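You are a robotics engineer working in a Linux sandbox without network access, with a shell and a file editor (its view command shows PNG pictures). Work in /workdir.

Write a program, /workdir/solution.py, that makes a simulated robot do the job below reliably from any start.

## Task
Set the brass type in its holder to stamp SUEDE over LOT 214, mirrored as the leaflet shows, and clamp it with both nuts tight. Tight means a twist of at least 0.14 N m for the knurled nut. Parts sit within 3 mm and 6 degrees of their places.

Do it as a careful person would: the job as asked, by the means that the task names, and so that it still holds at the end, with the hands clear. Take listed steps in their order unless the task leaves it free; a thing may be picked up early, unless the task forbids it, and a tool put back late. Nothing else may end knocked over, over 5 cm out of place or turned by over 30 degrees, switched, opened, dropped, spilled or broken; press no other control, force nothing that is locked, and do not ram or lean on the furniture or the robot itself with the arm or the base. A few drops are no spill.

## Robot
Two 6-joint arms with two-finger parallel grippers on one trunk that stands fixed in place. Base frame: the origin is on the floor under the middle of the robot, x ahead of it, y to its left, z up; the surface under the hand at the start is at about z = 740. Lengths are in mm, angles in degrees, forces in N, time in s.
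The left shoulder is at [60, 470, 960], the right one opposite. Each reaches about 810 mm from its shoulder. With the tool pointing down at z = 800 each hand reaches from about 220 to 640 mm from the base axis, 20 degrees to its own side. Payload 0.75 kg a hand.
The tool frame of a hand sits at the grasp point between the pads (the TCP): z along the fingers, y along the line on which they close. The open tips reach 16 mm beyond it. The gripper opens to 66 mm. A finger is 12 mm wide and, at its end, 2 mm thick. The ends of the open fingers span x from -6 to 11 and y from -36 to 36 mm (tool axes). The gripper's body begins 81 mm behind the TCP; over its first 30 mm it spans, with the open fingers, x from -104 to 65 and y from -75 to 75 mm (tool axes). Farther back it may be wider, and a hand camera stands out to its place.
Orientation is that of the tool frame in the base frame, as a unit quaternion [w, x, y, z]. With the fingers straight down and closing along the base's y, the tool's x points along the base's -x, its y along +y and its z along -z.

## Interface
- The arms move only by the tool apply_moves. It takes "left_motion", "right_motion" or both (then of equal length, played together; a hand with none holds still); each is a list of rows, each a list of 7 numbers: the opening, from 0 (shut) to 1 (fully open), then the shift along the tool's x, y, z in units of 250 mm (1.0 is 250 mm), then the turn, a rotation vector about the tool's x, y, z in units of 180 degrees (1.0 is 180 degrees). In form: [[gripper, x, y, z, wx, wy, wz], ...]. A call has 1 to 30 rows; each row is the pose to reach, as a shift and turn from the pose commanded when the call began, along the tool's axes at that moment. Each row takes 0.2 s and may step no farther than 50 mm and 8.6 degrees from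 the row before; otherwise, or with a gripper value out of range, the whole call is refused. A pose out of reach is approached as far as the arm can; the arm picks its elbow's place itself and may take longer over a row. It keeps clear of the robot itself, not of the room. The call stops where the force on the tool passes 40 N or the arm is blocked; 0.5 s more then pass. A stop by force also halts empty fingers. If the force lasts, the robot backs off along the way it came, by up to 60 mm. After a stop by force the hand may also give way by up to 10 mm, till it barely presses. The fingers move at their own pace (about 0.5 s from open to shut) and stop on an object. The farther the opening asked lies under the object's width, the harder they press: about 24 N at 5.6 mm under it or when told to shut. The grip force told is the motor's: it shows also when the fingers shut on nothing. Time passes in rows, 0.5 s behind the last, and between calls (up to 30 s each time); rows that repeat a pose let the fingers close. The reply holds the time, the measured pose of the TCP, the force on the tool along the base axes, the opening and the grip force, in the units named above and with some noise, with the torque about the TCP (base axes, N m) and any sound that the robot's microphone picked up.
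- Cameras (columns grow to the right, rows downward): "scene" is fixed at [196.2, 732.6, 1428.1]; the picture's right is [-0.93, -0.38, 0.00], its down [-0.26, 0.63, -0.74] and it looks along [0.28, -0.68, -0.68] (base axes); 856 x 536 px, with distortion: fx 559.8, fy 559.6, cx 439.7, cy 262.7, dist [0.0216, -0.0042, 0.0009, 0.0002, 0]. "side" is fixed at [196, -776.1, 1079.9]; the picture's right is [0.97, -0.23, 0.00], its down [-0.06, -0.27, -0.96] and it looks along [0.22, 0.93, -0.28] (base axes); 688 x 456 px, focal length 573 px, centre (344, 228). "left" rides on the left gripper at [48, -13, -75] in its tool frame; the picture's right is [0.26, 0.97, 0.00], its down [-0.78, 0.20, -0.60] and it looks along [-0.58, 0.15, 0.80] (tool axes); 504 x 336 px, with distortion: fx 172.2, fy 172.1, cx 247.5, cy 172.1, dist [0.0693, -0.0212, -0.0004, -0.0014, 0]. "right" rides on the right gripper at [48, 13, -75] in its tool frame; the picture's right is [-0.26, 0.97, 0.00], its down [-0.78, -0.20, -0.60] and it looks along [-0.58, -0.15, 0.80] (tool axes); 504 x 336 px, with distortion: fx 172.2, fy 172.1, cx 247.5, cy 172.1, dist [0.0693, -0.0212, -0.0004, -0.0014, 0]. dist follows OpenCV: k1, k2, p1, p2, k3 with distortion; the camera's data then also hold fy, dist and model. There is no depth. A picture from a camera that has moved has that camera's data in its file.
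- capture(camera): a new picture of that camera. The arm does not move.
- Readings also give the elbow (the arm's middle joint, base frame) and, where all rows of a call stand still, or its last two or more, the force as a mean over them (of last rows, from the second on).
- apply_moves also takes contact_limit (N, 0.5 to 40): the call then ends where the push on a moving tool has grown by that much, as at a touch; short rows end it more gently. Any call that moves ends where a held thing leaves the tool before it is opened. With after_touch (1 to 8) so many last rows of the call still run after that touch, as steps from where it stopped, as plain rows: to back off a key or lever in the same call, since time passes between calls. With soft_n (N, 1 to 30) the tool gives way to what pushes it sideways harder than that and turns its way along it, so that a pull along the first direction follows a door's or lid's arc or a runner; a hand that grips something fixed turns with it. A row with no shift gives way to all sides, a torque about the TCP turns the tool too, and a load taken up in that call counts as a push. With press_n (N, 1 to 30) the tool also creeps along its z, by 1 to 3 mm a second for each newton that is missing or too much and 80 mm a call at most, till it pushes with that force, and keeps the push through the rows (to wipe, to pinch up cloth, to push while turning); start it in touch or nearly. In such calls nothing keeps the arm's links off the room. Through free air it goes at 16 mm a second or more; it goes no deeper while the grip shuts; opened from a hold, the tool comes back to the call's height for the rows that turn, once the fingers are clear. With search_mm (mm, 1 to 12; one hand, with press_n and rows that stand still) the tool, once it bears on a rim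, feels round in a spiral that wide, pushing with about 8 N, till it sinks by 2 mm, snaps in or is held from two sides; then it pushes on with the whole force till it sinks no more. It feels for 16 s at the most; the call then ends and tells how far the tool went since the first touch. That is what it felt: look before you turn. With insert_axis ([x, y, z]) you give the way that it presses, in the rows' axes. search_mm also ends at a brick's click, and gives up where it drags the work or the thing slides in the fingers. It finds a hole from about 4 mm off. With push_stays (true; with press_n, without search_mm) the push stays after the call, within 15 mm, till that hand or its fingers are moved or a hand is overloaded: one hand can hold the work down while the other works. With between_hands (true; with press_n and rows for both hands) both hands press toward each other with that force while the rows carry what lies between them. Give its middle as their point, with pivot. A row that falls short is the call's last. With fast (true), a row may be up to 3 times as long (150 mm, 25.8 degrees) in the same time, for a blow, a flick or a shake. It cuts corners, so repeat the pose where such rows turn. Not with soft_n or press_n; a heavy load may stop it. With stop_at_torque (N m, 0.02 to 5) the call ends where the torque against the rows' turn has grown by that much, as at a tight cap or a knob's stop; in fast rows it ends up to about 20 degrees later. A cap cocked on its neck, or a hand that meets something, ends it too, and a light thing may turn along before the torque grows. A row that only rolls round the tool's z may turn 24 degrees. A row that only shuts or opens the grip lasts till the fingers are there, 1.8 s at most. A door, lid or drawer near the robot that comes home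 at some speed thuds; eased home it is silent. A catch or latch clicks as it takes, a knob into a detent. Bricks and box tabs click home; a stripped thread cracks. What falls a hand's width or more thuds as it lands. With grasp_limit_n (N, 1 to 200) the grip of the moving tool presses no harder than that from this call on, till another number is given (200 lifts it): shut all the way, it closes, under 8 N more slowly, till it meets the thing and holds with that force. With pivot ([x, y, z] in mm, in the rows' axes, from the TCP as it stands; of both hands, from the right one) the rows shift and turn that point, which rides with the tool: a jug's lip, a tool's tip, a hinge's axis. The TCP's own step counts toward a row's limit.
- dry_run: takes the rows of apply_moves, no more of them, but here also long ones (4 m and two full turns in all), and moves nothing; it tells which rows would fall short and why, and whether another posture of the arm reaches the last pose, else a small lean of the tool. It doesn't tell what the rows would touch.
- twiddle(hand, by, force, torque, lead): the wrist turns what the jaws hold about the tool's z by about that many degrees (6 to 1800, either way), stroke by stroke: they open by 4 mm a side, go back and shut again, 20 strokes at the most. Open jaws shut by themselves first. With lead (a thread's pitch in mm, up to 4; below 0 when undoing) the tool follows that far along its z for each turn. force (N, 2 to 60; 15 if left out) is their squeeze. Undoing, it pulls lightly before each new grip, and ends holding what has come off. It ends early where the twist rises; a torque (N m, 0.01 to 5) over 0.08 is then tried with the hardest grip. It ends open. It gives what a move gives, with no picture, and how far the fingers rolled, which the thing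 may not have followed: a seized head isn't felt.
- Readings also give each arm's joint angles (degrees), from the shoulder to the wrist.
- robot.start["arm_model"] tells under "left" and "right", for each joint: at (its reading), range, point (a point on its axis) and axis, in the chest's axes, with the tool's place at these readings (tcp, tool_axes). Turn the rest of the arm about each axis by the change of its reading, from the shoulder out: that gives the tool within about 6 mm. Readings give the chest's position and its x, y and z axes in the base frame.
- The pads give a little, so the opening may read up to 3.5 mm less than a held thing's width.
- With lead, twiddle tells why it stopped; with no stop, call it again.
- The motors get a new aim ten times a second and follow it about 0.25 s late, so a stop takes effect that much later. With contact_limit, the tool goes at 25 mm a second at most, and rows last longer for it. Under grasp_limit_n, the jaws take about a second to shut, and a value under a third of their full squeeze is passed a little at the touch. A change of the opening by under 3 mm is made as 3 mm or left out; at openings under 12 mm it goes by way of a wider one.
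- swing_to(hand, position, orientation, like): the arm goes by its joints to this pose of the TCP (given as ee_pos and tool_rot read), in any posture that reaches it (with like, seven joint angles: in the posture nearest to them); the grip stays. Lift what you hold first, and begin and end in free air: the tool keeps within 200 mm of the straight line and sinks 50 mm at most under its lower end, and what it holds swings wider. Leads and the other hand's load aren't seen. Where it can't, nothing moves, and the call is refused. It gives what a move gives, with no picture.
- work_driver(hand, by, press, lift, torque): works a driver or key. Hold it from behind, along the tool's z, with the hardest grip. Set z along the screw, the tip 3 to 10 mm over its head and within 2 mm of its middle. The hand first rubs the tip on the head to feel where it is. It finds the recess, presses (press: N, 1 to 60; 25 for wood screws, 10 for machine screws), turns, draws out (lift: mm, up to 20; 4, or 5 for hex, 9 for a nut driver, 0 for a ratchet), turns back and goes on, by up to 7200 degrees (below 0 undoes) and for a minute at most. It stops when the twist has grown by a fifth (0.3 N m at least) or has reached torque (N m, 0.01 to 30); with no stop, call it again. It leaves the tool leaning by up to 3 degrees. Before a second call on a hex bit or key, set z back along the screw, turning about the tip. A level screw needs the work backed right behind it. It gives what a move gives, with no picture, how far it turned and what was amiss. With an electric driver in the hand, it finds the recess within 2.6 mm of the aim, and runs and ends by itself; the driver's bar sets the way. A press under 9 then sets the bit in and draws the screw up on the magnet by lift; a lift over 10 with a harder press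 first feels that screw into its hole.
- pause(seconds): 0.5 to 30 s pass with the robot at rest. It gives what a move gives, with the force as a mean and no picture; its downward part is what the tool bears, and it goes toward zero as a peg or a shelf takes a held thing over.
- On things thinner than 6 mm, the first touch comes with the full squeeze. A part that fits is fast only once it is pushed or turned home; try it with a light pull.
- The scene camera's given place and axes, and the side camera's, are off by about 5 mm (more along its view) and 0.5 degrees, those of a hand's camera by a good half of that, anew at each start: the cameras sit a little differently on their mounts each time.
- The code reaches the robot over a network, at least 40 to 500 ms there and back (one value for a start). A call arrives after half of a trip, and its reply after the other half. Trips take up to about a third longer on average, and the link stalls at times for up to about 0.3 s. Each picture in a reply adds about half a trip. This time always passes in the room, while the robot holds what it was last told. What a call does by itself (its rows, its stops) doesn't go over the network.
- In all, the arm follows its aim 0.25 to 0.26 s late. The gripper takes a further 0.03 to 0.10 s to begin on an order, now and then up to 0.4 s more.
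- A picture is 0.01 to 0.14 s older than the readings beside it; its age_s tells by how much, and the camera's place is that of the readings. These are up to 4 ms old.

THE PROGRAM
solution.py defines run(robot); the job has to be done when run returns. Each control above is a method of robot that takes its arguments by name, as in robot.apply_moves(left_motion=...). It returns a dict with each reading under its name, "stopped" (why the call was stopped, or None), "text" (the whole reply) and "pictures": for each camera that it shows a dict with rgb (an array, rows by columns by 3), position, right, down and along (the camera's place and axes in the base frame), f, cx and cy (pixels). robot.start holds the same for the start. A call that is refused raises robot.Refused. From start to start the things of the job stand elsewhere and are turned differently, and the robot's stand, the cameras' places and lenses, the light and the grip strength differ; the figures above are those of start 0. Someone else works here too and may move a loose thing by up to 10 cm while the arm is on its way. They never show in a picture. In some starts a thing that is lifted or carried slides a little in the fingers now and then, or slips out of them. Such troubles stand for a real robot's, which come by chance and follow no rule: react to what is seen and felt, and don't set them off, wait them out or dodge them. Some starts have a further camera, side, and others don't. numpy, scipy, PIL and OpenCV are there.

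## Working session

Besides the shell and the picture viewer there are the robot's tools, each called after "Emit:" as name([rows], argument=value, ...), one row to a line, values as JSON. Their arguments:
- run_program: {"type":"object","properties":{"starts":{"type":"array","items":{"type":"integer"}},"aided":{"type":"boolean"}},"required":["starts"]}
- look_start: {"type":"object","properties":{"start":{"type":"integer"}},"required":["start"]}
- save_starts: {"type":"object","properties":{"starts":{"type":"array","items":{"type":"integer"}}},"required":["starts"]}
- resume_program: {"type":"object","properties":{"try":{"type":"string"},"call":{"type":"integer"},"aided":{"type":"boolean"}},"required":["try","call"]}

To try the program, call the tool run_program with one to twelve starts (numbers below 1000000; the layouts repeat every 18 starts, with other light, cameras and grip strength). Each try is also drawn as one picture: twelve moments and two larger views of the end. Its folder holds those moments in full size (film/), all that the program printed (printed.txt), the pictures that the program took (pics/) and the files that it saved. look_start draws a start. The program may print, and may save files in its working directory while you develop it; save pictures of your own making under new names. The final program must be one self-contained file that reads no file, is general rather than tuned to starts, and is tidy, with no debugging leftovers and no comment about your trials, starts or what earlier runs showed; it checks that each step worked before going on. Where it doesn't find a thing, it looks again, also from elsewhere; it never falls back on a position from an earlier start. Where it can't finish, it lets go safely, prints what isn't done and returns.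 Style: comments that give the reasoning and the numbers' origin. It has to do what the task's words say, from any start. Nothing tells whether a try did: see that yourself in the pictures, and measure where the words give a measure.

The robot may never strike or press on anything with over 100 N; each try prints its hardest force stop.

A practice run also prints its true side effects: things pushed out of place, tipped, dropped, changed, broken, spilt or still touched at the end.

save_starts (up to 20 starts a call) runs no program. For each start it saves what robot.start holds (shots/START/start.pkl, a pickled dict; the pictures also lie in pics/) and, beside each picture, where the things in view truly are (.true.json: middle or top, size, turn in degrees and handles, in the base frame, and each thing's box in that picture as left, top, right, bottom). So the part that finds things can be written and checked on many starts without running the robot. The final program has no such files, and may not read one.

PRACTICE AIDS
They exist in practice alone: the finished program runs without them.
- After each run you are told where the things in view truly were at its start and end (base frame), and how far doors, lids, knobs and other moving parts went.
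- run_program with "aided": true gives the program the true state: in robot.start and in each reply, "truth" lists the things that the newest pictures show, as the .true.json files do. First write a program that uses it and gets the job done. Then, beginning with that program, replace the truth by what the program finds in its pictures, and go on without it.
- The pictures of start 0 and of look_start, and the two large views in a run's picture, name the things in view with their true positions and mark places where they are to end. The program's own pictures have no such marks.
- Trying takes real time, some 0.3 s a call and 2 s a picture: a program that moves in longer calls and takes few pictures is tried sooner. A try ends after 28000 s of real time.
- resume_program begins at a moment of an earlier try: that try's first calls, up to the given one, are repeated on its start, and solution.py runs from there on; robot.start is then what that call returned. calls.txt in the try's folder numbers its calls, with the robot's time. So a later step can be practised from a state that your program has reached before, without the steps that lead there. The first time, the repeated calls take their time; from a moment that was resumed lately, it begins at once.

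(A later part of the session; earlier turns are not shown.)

Emit:
run_program(starts=[21,24,26,27,28,29], aided=true)

```text
start 21: the program ran to its end; ended at 226 s after 94 calls; force stops 0; side effects: none; picture: runs/040_start21/film.png
truly, at the start (base frame, mm): type holder middle [487.0, 6.0, 759.0], turned -83.0 degrees; brass type middle [538.0, -233.0, 763.0], turned 113.0 degrees; brass type middle [349.0, 345.0, 753.0], turned -76.0 degrees; brass type middle [335.0, -152.0, 753.0], turned 3.0 degrees; brass type middle [695.0, 227.0, 753.0], turned -82.0 degrees; brass type middle [673.0, 280.0, 753.0], turned -70.0 degrees; brass type middle [346.0, -218.0, 753.0], turned -136.0 degrees; brass type middle [362.0, 210.0, 753.0], turned -173.0 degrees; brass type middle [391.0, 51.0, 753.0], turned -100.0 degrees; spacer block middle [581.0, 303.0, 750.0], turned 161.0 degrees; brass type middle [365.0, -52.0, 753.0], turned -79.0 degrees; brass type middle [373.0, -136.0, 753.0], turned -99.0 degrees; brass type middle [404.0, 123.0, 753.0], turned -90.0 degrees; clamp bar middle [599.0, 59.0, 758.0], turned -98.0 degrees; knurled nut middle [455.0, 320.0, 754.0], turned -2.0 degrees; knurled nut middle [362.0, -269.0, 744.0], turned 53.0 degrees
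truly, at the end (base frame, mm): type holder middle [487.0, 6.0, 759.0], turned -83.0 degrees; brass type middle [538.0, -233.0, 763.0], turned 113.0 degrees; brass type middle [349.0, 345.0, 753.0], turned -76.0 degrees; brass type middle [335.0, -152.0, 753.0], turned 3.0 degrees; brass type middle [695.0, 227.0, 753.0], turned -82.0 degrees; brass type middle [673.0, 280.0, 753.0], turned -70.0 degrees; brass type middle [346.0, -218.0, 753.0], turned -136.0 degrees; brass type middle [362.0, 210.0, 753.0], turned -173.0 degrees; brass type middle [391.0, 51.0, 753.0], turned -100.0 degrees; spacer block middle [581.0, 303.0, 750.0], turned 161.0 degrees; brass type middle [365.0, -52.0, 753.0], turned -79.0 degrees; brass type middle [373.0, -136.0, 753.0], turned -99.0 degrees; brass type middle [404.0, 123.0, 753.0], turned -90.0 degrees; clamp bar middle [599.0, 59.0, 758.0], turned -98.0 degrees; knurled nut middle [455.0, 320.0, 754.0], turned -2.0 degrees; knurled nut middle [362.0, -269.0, 744.0], turned 53.0 degrees

start 24: the program ran to its end; ended at 224 s after 104 calls; force stops 0; side effects: none; picture: runs/040_start24/film.png
truly, at the start (base frame, mm): type holder middle [456.0, 72.0, 759.0], turned -93.0 degrees; brass type middle [387.0, -168.0, 750.0], turned 172.0 degrees; brass type middle [576.0, 215.0, 753.0], turned -82.0 degrees; brass type middle [337.0, 18.0, 753.0], turned 2.0 degrees; brass type middle [355.0, 282.0, 753.0], turned -43.0 degrees; brass type middle [351.0, 124.0, 753.0], turned 61.0 degrees; brass type middle [538.0, 70.0, 753.0], turned -154.0 degrees; brass type middle [348.0, 221.0, 753.0], turned 113.0 degrees; brass type middle [618.0, -189.0, 753.0], turned 23.0 degrees; spacer block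 middle [629.0, 410.0, 750.0], turned -42.0 degrees; brass type middle [624.0, 268.0, 753.0], turned 122.0 degrees; brass type middle [568.0, -176.0, 753.0], turned -49.0 degrees; brass type middle [346.0, -253.0, 753.0], turned -66.0 degrees; clamp bar middle [604.0, 57.0, 758.0], turned -94.0 degrees; knurled nut middle [452.0, 211.0, 750.0], turned -166.0 degrees; knurled nut middle [598.0, -121.0, 744.0], turned 124.0 degrees
truly, at the end (base frame, mm): type holder middle [456.0, 72.0, 759.0], turned -93.0 degrees; brass type middle [387.0, -168.0, 750.0], turned 172.0 degrees; brass type middle [576.0, 215.0, 753.0], turned -82.0 degrees; brass type middle [337.0, 18.0, 753.0], turned 2.0 degrees; brass type middle [355.0, 282.0, 753.0], turned -43.0 degrees; brass type middle [351.0, 124.0, 753.0], turned 61.0 degrees; brass type middle [538.0, 70.0, 753.0], turned -154.0 degrees; brass type middle [348.0, 221.0, 753.0], turned 113.0 degrees; brass type middle [618.0, -189.0, 753.0], turned 23.0 degrees; spacer block middle [629.0, 410.0, 750.0], turned -42.0 degrees; brass type middle [624.0, 268.0, 753.0], turned 122.0 degrees; brass type middle [568.0, -176.0, 753.0], turned -49.0 degrees; brass type middle [346.0, -253.0, 753.0], turned -66.0 degrees; clamp bar middle [604.0, 57.0, 758.0], turned -94.0 degrees; knurled nut middle [452.0, 211.0, 750.0], turned -166.0 degrees; knurled nut middle [598.0, -121.0, 744.0], turned 124.0 degrees

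start 26: the program ran to its end; ended at 194 s after 94 calls; force stops 0; side effects: none; picture: runs/040_start26/film.png
truly, at the start (base frame, mm): type holder middle [390.0, 48.0, 759.0], turned 1.0 degrees; brass type middle [616.0, -196.0, 753.0], turned 2.0 degrees; brass type middle [317.0, 451.0, 753.0], turned 171.0 degrees; brass type middle [295.0, 164.0, 753.0], turned 12.0 degrees; brass type middle [546.0, 303.0, 753.0], turned 44.0 degrees; brass type middle [306.0, 319.0, 753.0], turned -174.0 degrees; brass type middle [379.0, -230.0, 763.0], turned 109.0 degrees; brass type middle [444.0, 430.0, 753.0], turned -161.0 degrees; brass type middle [385.0, -75.0, 763.0], turned -135.0 degrees; spacer block middle [357.0, 227.0, 744.0], turned 143.0 degrees; brass type middle [306.0, 209.0, 753.0], turned 140.0 degrees; brass type middle [471.0, -43.0, 753.0], turned 126.0 degrees; brass type middle [466.0, -122.0, 753.0], turned 93.0 degrees; clamp bar middle [541.0, 89.0, 758.0], turned -95.0 degrees; knurled nut middle [351.0, 124.0, 744.0], turned 165.0 degrees; knurled nut middle [560.0, -224.0, 744.0], turned 68.0 degrees
truly, at the end (base frame, mm): type holder middle [390.0, 48.0, 759.0], turned 1.0 degrees; brass type middle [616.0, -196.0, 753.0], turned 2.0 degrees; brass type middle [317.0, 451.0, 753.0], turned 171.0 degrees; brass type middle [295.0, 164.0, 753.0], turned 12.0 degrees; brass type middle [546.0, 303.0, 753.0], turned 44.0 degrees; brass type middle [306.0, 319.0, 753.0], turned -174.0 degrees; brass type middle [379.0, -230.0, 763.0], turned 109.0 degrees; brass type middle [444.0, 430.0, 753.0], turned -161.0 degrees; brass type middle [385.0, -75.0, 763.0], turned -135.0 degrees; spacer block middle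 [357.0, 227.0, 744.0], turned 143.0 degrees; brass type middle [306.0, 209.0, 753.0], turned 140.0 degrees; brass type middle [471.0, -43.0, 753.0], turned 126.0 degrees; brass type middle [466.0, -122.0, 753.0], turned 93.0 degrees; clamp bar middle [541.0, 89.0, 758.0], turned -95.0 degrees; knurled nut middle [351.0, 124.0, 744.0], turned 165.0 degrees; knurled nut middle [560.0, -224.0, 744.0], turned 68.0 degrees

start 27: the program ran to its end; ended at 199 s after 94 calls; force stops 0; side effects: none; picture: runs/040_start27/film.png
truly, at the start (base frame, mm): type holder middle [369.0, 76.0, 759.0], turned -99.0 degrees; brass type middle [336.0, -232.0, 753.0], turned -13.0 degrees; brass type middle [496.0, 358.0, 753.0], turned 56.0 degrees; brass type middle [489.0, 81.0, 753.0], turned 109.0 degrees; brass type middle [286.0, 295.0, 753.0], turned -76.0 degrees; brass type middle [333.0, 234.0, 753.0], turned -116.0 degrees; brass type middle [403.0, -135.0, 763.0], turned 126.0 degrees; brass type middle [554.0, 205.0, 753.0], turned -174.0 degrees; brass type middle [551.0, -149.0, 753.0], turned -150.0 degrees; spacer block middle [556.0, 325.0, 750.0], turned 149.0 degrees; brass type middle [284.0, 405.0, 753.0], turned -85.0 degrees; brass type middle [291.0, -218.0, 753.0], turned 176.0 degrees; brass type middle [612.0, -180.0, 753.0], turned 111.0 degrees; clamp bar middle [555.0, 62.0, 758.0], turned -97.0 degrees; knurled nut middle [332.0, 297.0, 744.0], turned -20.0 degrees; knurled nut middle [318.0, -103.0, 744.0], turned 46.0 degrees
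truly, at the end (base frame, mm): type holder middle [369.0, 76.0, 759.0], turned -99.0 degrees; brass type middle [336.0, -232.0, 753.0], turned -13.0 degrees; brass type middle [496.0, 358.0, 753.0], turned 56.0 degrees; brass type middle [489.0, 81.0, 753.0], turned 109.0 degrees; brass type middle [286.0, 295.0, 753.0], turned -76.0 degrees; brass type middle [333.0, 234.0, 753.0], turned -116.0 degrees; brass type middle [403.0, -135.0, 763.0], turned 126.0 degrees; brass type middle [554.0, 205.0, 753.0], turned -174.0 degrees; brass type middle [551.0, -149.0, 753.0], turned -150.0 degrees; spacer block middle [556.0, 325.0, 750.0], turned 149.0 degrees; brass type middle [284.0, 405.0, 753.0], turned -85.0 degrees; brass type middle [291.0, -218.0, 753.0], turned 176.0 degrees; brass type middle [612.0, -180.0, 753.0], turned 111.0 degrees; clamp bar middle [555.0, 62.0, 758.0], turned -97.0 degrees; knurled nut middle [332.0, 297.0, 744.0], turned -20.0 degrees; knurled nut middle [318.0, -103.0, 744.0], turned 46.0 degrees

start 28: the program ran to its end; ended at 223 s after 104 calls; force stops 0; side effects: none; picture: runs/040_start28/film.png
truly, at the start (base frame, mm): type holder middle [437.0, 184.0, 759.0], turned -174.0 degrees; brass type middle [618.0, -171.0, 753.0], turned 45.0 degrees; brass type middle [350.0, 423.0, 753.0], turned 108.0 degrees; brass type middle [502.0, 55.0, 753.0], turned 83.0 degrees; brass type middle [577.0, 331.0, 753.0], turned -161.0 degrees; brass type middle [408.0, 37.0, 753.0], turned 0.0 degrees; brass type middle [572.0, -89.0, 753.0], turned 65.0 degrees; brass type middle [566.0, 255.0, 753.0], turned -82.0 degrees; brass type middle [481.0, -188.0, 763.0], turned 148.0 degrees; spacer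 block middle [394.0, 84.0, 750.0], turned -41.0 degrees; brass type middle [379.0, 332.0, 753.0], turned -5.0 degrees; brass type middle [617.0, -42.0, 753.0], turned -77.0 degrees; brass type middle [459.0, -2.0, 748.0], turned 101.0 degrees; clamp bar middle [593.0, 123.0, 758.0], turned -100.0 degrees; knurled nut middle [624.0, 403.0, 744.0], turned 143.0 degrees; knurled nut middle [359.0, -5.0, 744.0], turned -1.0 degrees
truly, at the end (base frame, mm): type holder middle [437.0, 184.0, 759.0], turned -174.0 degrees; brass type middle [618.0, -171.0, 753.0], turned 45.0 degrees; brass type middle [350.0, 423.0, 753.0], turned 108.0 degrees; brass type middle [502.0, 55.0, 753.0], turned 83.0 degrees; brass type middle [577.0, 331.0, 753.0], turned -161.0 degrees; brass type middle [408.0, 37.0, 753.0], turned 0.0 degrees; brass type middle [572.0, -89.0, 753.0], turned 65.0 degrees; brass type middle [566.0, 255.0, 753.0], turned -82.0 degrees; brass type middle [481.0, -188.0, 763.0], turned 148.0 degrees; spacer block middle [394.0, 84.0, 750.0], turned -41.0 degrees; brass type middle [379.0, 332.0, 753.0], turned -5.0 degrees; brass type middle [617.0, -42.0, 753.0], turned -77.0 degrees; brass type middle [459.0, -2.0, 748.0], turned 101.0 degrees; clamp bar middle [593.0, 123.0, 758.0], turned -100.0 degrees; knurled nut middle [624.0, 403.0, 744.0], turned 143.0 degrees; knurled nut middle [359.0, -5.0, 744.0], turned -1.0 degrees

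start 29: the program ran to its end; ended at 212 s after 103 calls; force stops 0; side effects: none; picture: runs/040_start29/film.png
truly, at the start (base frame, mm): type holder middle [419.0, 88.0, 759.0], turned -173.0 degrees; brass type middle [413.0, 182.0, 753.0], turned 6.0 degrees; brass type middle [577.0, 283.0, 753.0], turned -160.0 degrees; brass type middle [504.0, -167.0, 753.0], turned -91.0 degrees; brass type middle [550.0, 452.0, 751.0], turned -45.0 degrees; brass type middle [446.0, 343.0, 763.0], turned 113.0 degrees; brass type middle [543.0, -42.0, 753.0], turned 107.0 degrees; brass type middle [602.0, 400.0, 753.0], turned 11.0 degrees; brass type middle [401.0, -45.0, 763.0], turned -79.0 degrees; spacer block middle [382.0, 232.0, 750.0], turned 172.0 degrees; brass type middle [633.0, 345.0, 753.0], turned 38.0 degrees; brass type middle [332.0, -52.0, 753.0], turned 7.0 degrees; brass type middle [497.0, 217.0, 753.0], turned -119.0 degrees; clamp bar middle [576.0, 137.0, 758.0], turned -83.0 degrees; knurled nut middle [368.0, 462.0, 744.0], turned -52.0 degrees; knurled nut middle [586.0, -107.0, 744.0], turned 148.0 degrees
truly, at the end (base frame, mm): type holder middle [419.0, 88.0, 759.0], turned -173.0 degrees; brass type middle [413.0, 182.0, 753.0], turned 6.0 degrees; brass type middle [565.0, 341.0, 753.0], turned -166.0 degrees; brass type middle [504.0, -167.0, 753.0], turned -91.0 degrees; brass type middle [550.0, 452.0, 751.0], turned -45.0 degrees; brass type middle [446.0, 343.0, 763.0], turned 113.0 degrees; brass type middle [543.0, -42.0, 753.0], turned 107.0 degrees; brass type middle [602.0, 400.0, 753.0], turned 11.0 degrees; brass type middle [401.0, -45.0, 763.0], turned -79.0 degrees; spacer block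 middle [382.0, 232.0, 750.0], turned 172.0 degrees; brass type middle [633.0, 345.0, 753.0], turned 38.0 degrees; brass type middle [332.0, -52.0, 753.0], turned 7.0 degrees; brass type middle [497.0, 217.0, 753.0], turned -119.0 degrees; clamp bar middle [576.0, 137.0, 758.0], turned -83.0 degrees; knurled nut middle [368.0, 462.0, 744.0], turned -52.0 degrees; knurled nut middle [586.0, -107.0, 744.0], turned 148.0 degrees
```

```bash
cd /workdir && wc -l src/*.py && cat build.sh
```

```text
    93 src/10_util.py
   200 src/20_camera.py
    43 src/25_hand.py
   320 src/30_arm.py
   180 src/40_shapes.py
    56 src/45_fit.py
   203 src/50_find.py
    86 src/55_layout.py
   344 src/60_bench.py
   186 src/65_plan.py
   189 src/70_handle.py
   370 src/80_job.py
    79 src/dev.py
  2349 total
#!/bin/bash
# build.sh [exp.py ...]: development build; build.sh final: the plain program
cd /workdir
if [ "$1" = final ]; then cat src/[0-9]*.py | grep -v '# DEV$' > solution.py; else cat src/[0-9]*.py src/dev.py "$@" > solution.py; fi
python3 -m py_compile solution.py
```

```bash
cd /workdir && cat src/10_util.py src/20_camera.py src/25_hand.py
```

```text
import copy
import functools
import itertools
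from typing import NamedTuple

import cv2
import numpy as np
from scipy import ndimage
from scipy.spatial import ConvexHull
from scipy.spatial.transform import Rotation

rad, deg, norm = np.radians, np.degrees, np.linalg.norm
X, Y, Z = np.eye(3)
DOWN = np.diag([-1.0, 1.0, -1.0])   # fingers down, closing along y
MAT_Z = 740.0                       # the mat's top defines the height of all that is measured


class Trouble(Exception):
    """A step did not work out; the caller looks again and tries another way."""


class Lost(Trouble):
    """A thing is not where it was thought to be."""

    def __init__(self, thing):
        super().__init__(f"the {thing.name} is not where it was expected")
        self.thing = thing


# ---------------------------------------------------------------- poses (4 x 4 matrices, mm)

def turn(vector):
    return cv2.Rodrigues(np.asarray(vector, float))[0]


def turn_of(R):
    return Rotation.from_matrix(R).as_rotvec()


def about(axis, degrees):
    return turn(np.asarray(axis, float) * rad(degrees))


def pose(p=(0, 0, 0), R=None):
    T = np.eye(4)
    T[:3, 3] = p
    if R is not None:
        T[:3, :3] = R
    return T


def inv(T):
    return pose(-T[:3, :3].T @ T[:3, 3], T[:3, :3].T)


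def apply(T, points):
    return np.asarray(points, float) @ T[:3, :3].T + T[:3, 3]


def shifted(T, by):
    return pose(T[:3, 3] + by, T[:3, :3])


def between(A, B, share):
    R = turn(turn_of(B[:3, :3] @ A[:3, :3].T) * share) @ A[:3, :3]
    return pose(A[:3, 3] + share * (B[:3, 3] - A[:3, 3]), R)


def angle(A, B):
    """Degrees between the orientations of two poses."""
    return deg(np.arccos(np.clip((np.sum(A[:3, :3] * B[:3, :3]) - 1) / 2, -1, 1)))


def tilt(T):
    return deg(np.arccos(np.clip(T[2, 2], -1, 1)))


def yaw(T):
    return deg(np.arctan2(T[1, 0] - T[0, 1], T[0, 0] + T[1, 1]))


def unit(v):
    return v / np.maximum(norm(v, axis=-1, keepdims=True), 1e-9)


def wrap(value, period):
    return (value + period / 2) % period - period / 2


def nearest_rotation(M):
    u, _, v = np.linalg.svd(M)
    return u @ v


# ---------------------------------------------------------------- pictures

MAT_COLOUR = np.array([0.82, 1.0, 1.23])    # the blue mat's r : g : b under neutral light


def white_balance(rgb):
    """Gains that give the mat, the one large blue thing in view, its neutral colour."""
    c = cv2.GaussianBlur(rgb, (0, 0), 1.5).reshape(-1, 3) + 1.0
    c = c[(c[:, 2] > 1.08 * c[:, 0]) & (c[:, 2] > 1.03 * c[:, 1]) & (c[:, 2] > 50)]
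    if len(c) < 500:
        return np.ones(3)
    blueness = c[:, 2] / c[:, 0]
    c = c[blueness > np.percentile(blueness, 40)]
    return MAT_COLOUR / np.median(c / c[:, 1:2], axis=0)


def is_mat(rgb):
    r, g, b = cv2.split(cv2.GaussianBlur(rgb, (0, 0), 1.5) + 4)
    return (b > 1.22 * r) & (b > 1.09 * g) & (g > 1.08 * r) & (b > 35) & (b < 1.55 * g)


def ramp(value, none, full):
    return np.clip((value - none) / (full - none), 0, 1)


def colour_classes(rgb):
    """How much each pixel looks like each material (0 to 1); brightness counts from the mat's."""
    mat = is_mat(rgb)
    r, g, b = cv2.split(cv2.GaussianBlur(rgb, (0, 0), 0.6) + 6)
    light = r + g + b
    light /= np.median(light[mat]) if mat.sum() > 500 else 330
    yellow, tint = (g - b) / g, abs(b - r) / g
    gold = ramp(yellow, 0.3, 0.42) * ramp(r / g, 0.85, 0.95) * ramp(r / g, 1.7, 1.5)
    classes = dict(
        mat=mat, gold=gold, red=ramp(r / g, 1.5, 1.9), blue=ramp(b / g, 1.33, 1.45),
        brass=np.maximum(gold, ramp(light, 0.9, 0.7) * ramp(b / r, 1.15, 1.0)),
        black=ramp(light, 0.85, 0.6) * ramp(tint, 0.4, 0.25) * ramp(yellow, 0.2, 0.1),
        grey=ramp(light, 0.8, 1.1) * ramp(tint, 0.28, 0.16),
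        wood=ramp(light, 0.9, 1.2) * ramp(yellow, 0.08, 0.14) * ramp(r / g, 1.03, 1.08))
    classes["steel"] = np.maximum(classes["black"], ramp(tint, 0.22, 0.14))     # black may gleam
    return {name: (255 * share).astype(np.uint8) for name, share in classes.items()}


def sample(image, uv):
    """The image's values at pixel positions of any shape (..., 2)."""
    flat = uv.reshape(-1, 2).astype(np.float32)
    grid = np.resize(flat, (len(flat) // 1024 + 1, 1024, 2))    # remap limits the side lengths
    out = cv2.remap(image, grid, None, cv2.INTER_LINEAR, borderMode=cv2.BORDER_REPLICATE)
    return out.reshape(-1, *image.shape[2:])[:len(flat)].reshape(uv.shape[:-1] + image.shape[2:])


class View:
    """A colour-balanced picture with the pose T of its camera."""

    def __init__(self, picture, gains):
        self.rgb = (picture["rgb"] * gains).astype(np.float32)
        self.tone = np.sqrt(self.rgb)                               # evens out dark and bright edges
        self.classes = colour_classes(self.rgb)
        axes = np.array([picture["right"], picture["down"], picture["along"]], float).T
        self.T = pose(picture["position"], nearest_rotation(axes))
        self.f = np.array([picture["f"], picture.get("fy", picture["f"])], float)
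        self.c = np.array([picture["cx"], picture["cy"]]) - 0.5     # to array indices
        self.dist = np.array(picture.get("dist", np.zeros(5)), float)
        self.clear = np.ones(self.rgb.shape[:2], np.float32)        # 0 where the fingers are

    @property
    def eye(self):
        return self.T[:3, 3]

    def pixels(self, points):
        c = (np.asarray(points, float) - self.eye) @ self.T[:3, :3]
        z = np.maximum(c[..., 2], 1e-3)
        x, y = np.clip(c[..., 0] / z, -20, 20), np.clip(c[..., 1] / z, -20, 20)
        r2 = np.minimum(x * x + y * y, 3.4)     # the lens model folds back beyond the corners
        k1, k2, p1, p2, k3 = self.dist
        g = 1 + r2 * (k1 + r2 * (k2 + r2 * k3))
        u = x * g + 2 * p1 * x * y + p2 * (r2 + 2 * x * x)
        v = y * g + 2 * p2 * x * y + p1 * (r2 + 2 * y * y)
        return np.stack([u, v], -1) * self.f + self.c

    def rays(self, uv):
        """Directions of sight in the camera's own axes."""
        K = np.array([[self.f[0], 0, self.c[0]], [0, self.f[1], self.c[1]], [0, 0, 1]])
        xy = cv2.undistortPointsIter(np.asarray(uv, float).reshape(-1, 1, 2), K, self.dist,
                                     None, None, (cv2.TERM_CRITERIA_COUNT, 20, 0))
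        return np.c_[xy[:, 0], np.ones(len(xy))]

    def sees(self, uv):
        height, width = self.clear.shape
        inside = (uv > 2).all(-1) & (uv[..., 0] < width - 3) & (uv[..., 1] < height - 3)
        return inside & (sample(self.clear, uv) > 0.99)

    def without(self, solids):
        """The same view, less what the convex solids (each given by its corners) cover."""
        hidden = np.zeros(self.clear.shape, np.uint8)
        for corners in solids:
            corners = corners[(corners - self.eye) @ self.T[:3, 2] > 4]
            if len(corners) > 2:
                cv2.fillConvexPoly(hidden, cv2.convexHull(self.pixels(corners).astype(np.int32)), 1)
        view = copy.copy(self)
        view.clear = self.clear * (1 - cv2.dilate(hidden, np.ones((3, 3))))
        return view


def grid_ridges(view):
    """Sub-pixel points on the mat's light lines: position, normal and strength."""
    grey = np.log(view.rgb @ np.float32([0.4, 0.4, 0.2]) + 8)
    x, sigma = np.arange(-5.0, 6), 1.15
    bell = np.exp(-x * x / 2 / sigma ** 2)
    bell /= bell.sum()
    second = (x * x / sigma ** 4 - 1 / sigma ** 2) * bell
    kernels = bell, x / sigma ** 2 * bell, second - second.sum() * bell
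    gx, gy, gxx, gyy, gxy = (cv2.sepFilter2D(grey, -1, kernels[i], kernels[j])
                             for i, j in ((1, 0), (0, 1), (2, 0), (0, 2), (1, 1)))
    mean, spread = (gxx + gyy) / 2, np.hypot((gxx - gyy) / 2, gxy)
    strength = np.maximum(spread - mean, 1e-6)
    keep = ndimage.minimum_filter(is_mat(view.rgb) & (view.clear > 0), 5, mode="constant")
    a = 0.5 * np.arctan2(cv2.GaussianBlur(-2 * gxy * strength * keep, (0, 0), 1.2),
                         cv2.GaussianBlur((gyy - gxx) * strength * keep, (0, 0), 1.2))
    normal = np.stack([np.cos(a), np.sin(a)], -1)
    offset = normal * ((gx * normal[..., 0] + gy * normal[..., 1]) / strength)[..., None]
    keep &= (strength > 0.012) & (abs(offset) < 0.6).all(-1) & (abs(mean + spread) < 0.4 * strength)
    return np.argwhere(keep)[:, ::-1] + offset[keep], normal[keep], strength[keep]


def locate_on_grid(view, rough):
    """The camera's true pose from the mat's 10 mm grid, or None.

    Every fifth line is bolder, so x and y are known modulo 50 mm. With `rough`, view.T may be
    off by several degrees and 15 mm; else by about a degree and 3 mm.
    """
    uv, normal, strength = grid_ridges(view)
    if len(uv) < 400:
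        return None
    R, height = view.T[:3, :3], view.eye[2] - MAT_Z
    ray = view.rays(uv)
    keep = (unit(ray) @ R[2] < -0.45) & (norm(ray[:, :2], axis=1) < 1.5)
    if keep.sum() < 400:
        return None
    uv, normal, strength, ray = uv[keep], normal[keep], strength[keep], ray[keep]
    across = view.rays(uv + normal)
    plane = unit(np.cross(ray, view.rays(uv + normal[:, ::-1] * [-1, 1])))

    # Each line lies along x or y, which gives a first orientation and tells the two apart.
    for _ in range(25 if rough else 1):
        n = plane @ R.T
        along = (abs(n[:, 1]) < abs(n[:, 0])).astype(int)
        skew = n[np.arange(len(n)), along]
        if rough:
            J, w = np.cross(n, np.eye(3)[along]), strength ** 2 / (1 + (skew / 0.2) ** 2) ** 2
            R = turn(-np.linalg.solve((J.T * w) @ J + 1e-9 * np.eye(3), J.T @ (w * skew))) @ R
    axis, rows, straight = 1 - along, np.arange(len(uv)), abs(skew) < 0.25

    # Height and phase are the strongest 10 mm period in the patch that shows both families best.
    d = ray @ R.T
    slope, ground = d[rows, axis] / -d[:, 2], d[:, :2] / -d[:, 2:] * height
    w = straight * strength * unit(d)[:, 2] ** 2
    seeds = ground[::25]
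    support = [np.exp(-((seeds[:, None] - ground[axis == a]) ** 2).sum(2) / 2450) @ w[axis == a]
               for a in (0, 1)]
    distance = norm(ground - seeds[np.argmax(np.minimum(*support))], axis=1)
    w = w * np.exp(-distance ** 2 / 3200)
    heights = height + np.linspace(-1, 1, 101) * (25 if rough else 5)
    waves = np.array([np.exp(0.2j * np.pi * np.outer(heights, slope[axis == a])) @ w[axis == a]
                      for a in (0, 1)])
    best = np.argmax(abs(waves).sum(0))
    eye = np.r_[-np.angle(waves[:, best]) * 5 / np.pi, heights[best]]

    # Gauss-Newton on the distances to the nearest lines, growing outward from that patch.
    for radius, scale in ((40, 2), (40, 1.5), (50, 1), (65, 1), (80, 0.8), (100, 0.8), (130, 0.7),
                          (170, 0.6), (250, 0.5), (400, 0.5), (400, 0.4), (400, 0.4)):
        d, d_across = ray @ R.T, across @ R.T
        slope = d[rows, axis] / -d[:, 2]
        mm_per_px = abs(eye[2] * (d_across[rows, axis] / -d_across[:, 2] - slope)) + 1e-6
        place = eye[axis] + eye[2] * slope
        line = np.round(place / 10)
        miss = (place - 10 * line) / mm_per_px
        gradient = (np.eye(3)[axis] + slope[:, None] * Z) * eye[2] / -d[:, 2:]
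        J = np.c_[axis == 0, axis == 1, slope, np.cross(d, gradient)] / mm_per_px[:, None]
        usable = straight & (mm_per_px < 2)
        w = usable * (distance < radius) * np.minimum(strength / np.median(strength), 2)
        w = w / (1 + (miss / scale) ** 2) ** 2
        H = (J.T * w) @ J + np.diag([1e-3] * 3 + [1e3] * 3)
        step = -np.linalg.solve(H, J.T @ (w * miss))
        eye, R = eye + step[:3], turn(step[3:]) @ R
    fits = usable & (abs(miss) < 0.5)
    if (fits.sum() < 400 or strength[fits].sum() < 0.8 * strength[usable].sum()
            or 0.3 * np.sqrt(np.diag(np.linalg.inv(H))[:3]).max() > 0.3):
        return None
    if not rough:
        return pose(np.r_[view.eye[:2] + wrap(eye[:2] - view.eye[:2], 10), MAT_Z + eye[2]], R)
    for a in (0, 1):
        groups = [strength[fits & (axis == a) & (line % 5 == k)] for k in range(5)]
        bold = np.array([g.mean() if len(g) > 10 else 0 for g in groups])
        if bold.min() == 0 or bold.max() < 1.15 * np.sort(bold)[-2]:
            return None
        eye[a] -= 10 * np.argmax(bold)
    return pose(eye + MAT_Z * Z, R)



# ---------------------------------------------------------------- the hand's shape

TIP = 16.0          # the fingertips lie this far beyond the TCP
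PAD_X = 3.3         # and the middle of their 11.5 mm width this far along the tool's x


def finger_points(gap, heights, across=4):
    """Points on both fingers (side, height over the tip, ...), as measured by touch and camera.

    A finger is a wedge that grows wider and thicker from its tip; its inner face leans outward.
    """
    d = np.asarray(heights, float)[:, None, None]
    x = PAD_X - 0.04 * d + np.linspace(-1, 1, across)[:, None] * (5.75 + 0.29 * d)
    y = gap / 2 + np.concatenate([0.075 * d, np.minimum(2 + 0.42 * d, 31)], -1)
    points = np.stack(np.broadcast_arrays(x, y, TIP - d), -1).reshape(len(d), -1, 3)
    return np.array([points, points * [1, -1, 1]])


def finger_solids(tool, gap):
    slices = apply(tool, finger_points(gap, np.r_[-0.7, 4:82:4], 6))
    return [np.vstack(pair) for finger in slices for pair in zip(finger, finger[1:])]


def box_points(x0, x1, y0, y1, z0, z1, spacing=14):
    """Points on a box's lower face and up its corners."""
    x, y, z = (np.linspace(a, b, int((b - a) / spacing) + 2) for a, b in ((x0, x1), (y0, y1), (z0, z1)))
    return np.array([p for p in itertools.product(x, y, z)
                     if p[2] == z1 or (p[0] in (x0, x1) and p[1] in (y0, y1))])


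# Rail, motor, camera and wrist, as the other hand's camera shows them.
PALM = np.vstack([box_points(-40, 28, -80, 80, -112, -67), box_points(-106, -38, -28, 28, -135, -81),
                  box_points(26, 65, -28, 28, -95, -60), box_points(-40, 40, -40, 40, -230, -112, 40)])
PALM_CORNERS = PALM[ConvexHull(PALM).vertices]


def hand_points(gap):
    """Points on the hand, and how much more room than the fingertips each should be given."""
    fingers = finger_points(gap, [0, 2, 4, 6, 8, 10, 12, 15, 18, 22, 27, 33, 40, 48, 58, 70]).reshape(-1, 3)
    points = np.vstack([fingers, PALM])
    return points, np.clip((-10 - points[:, 2]) / 10, 0, 6)
```

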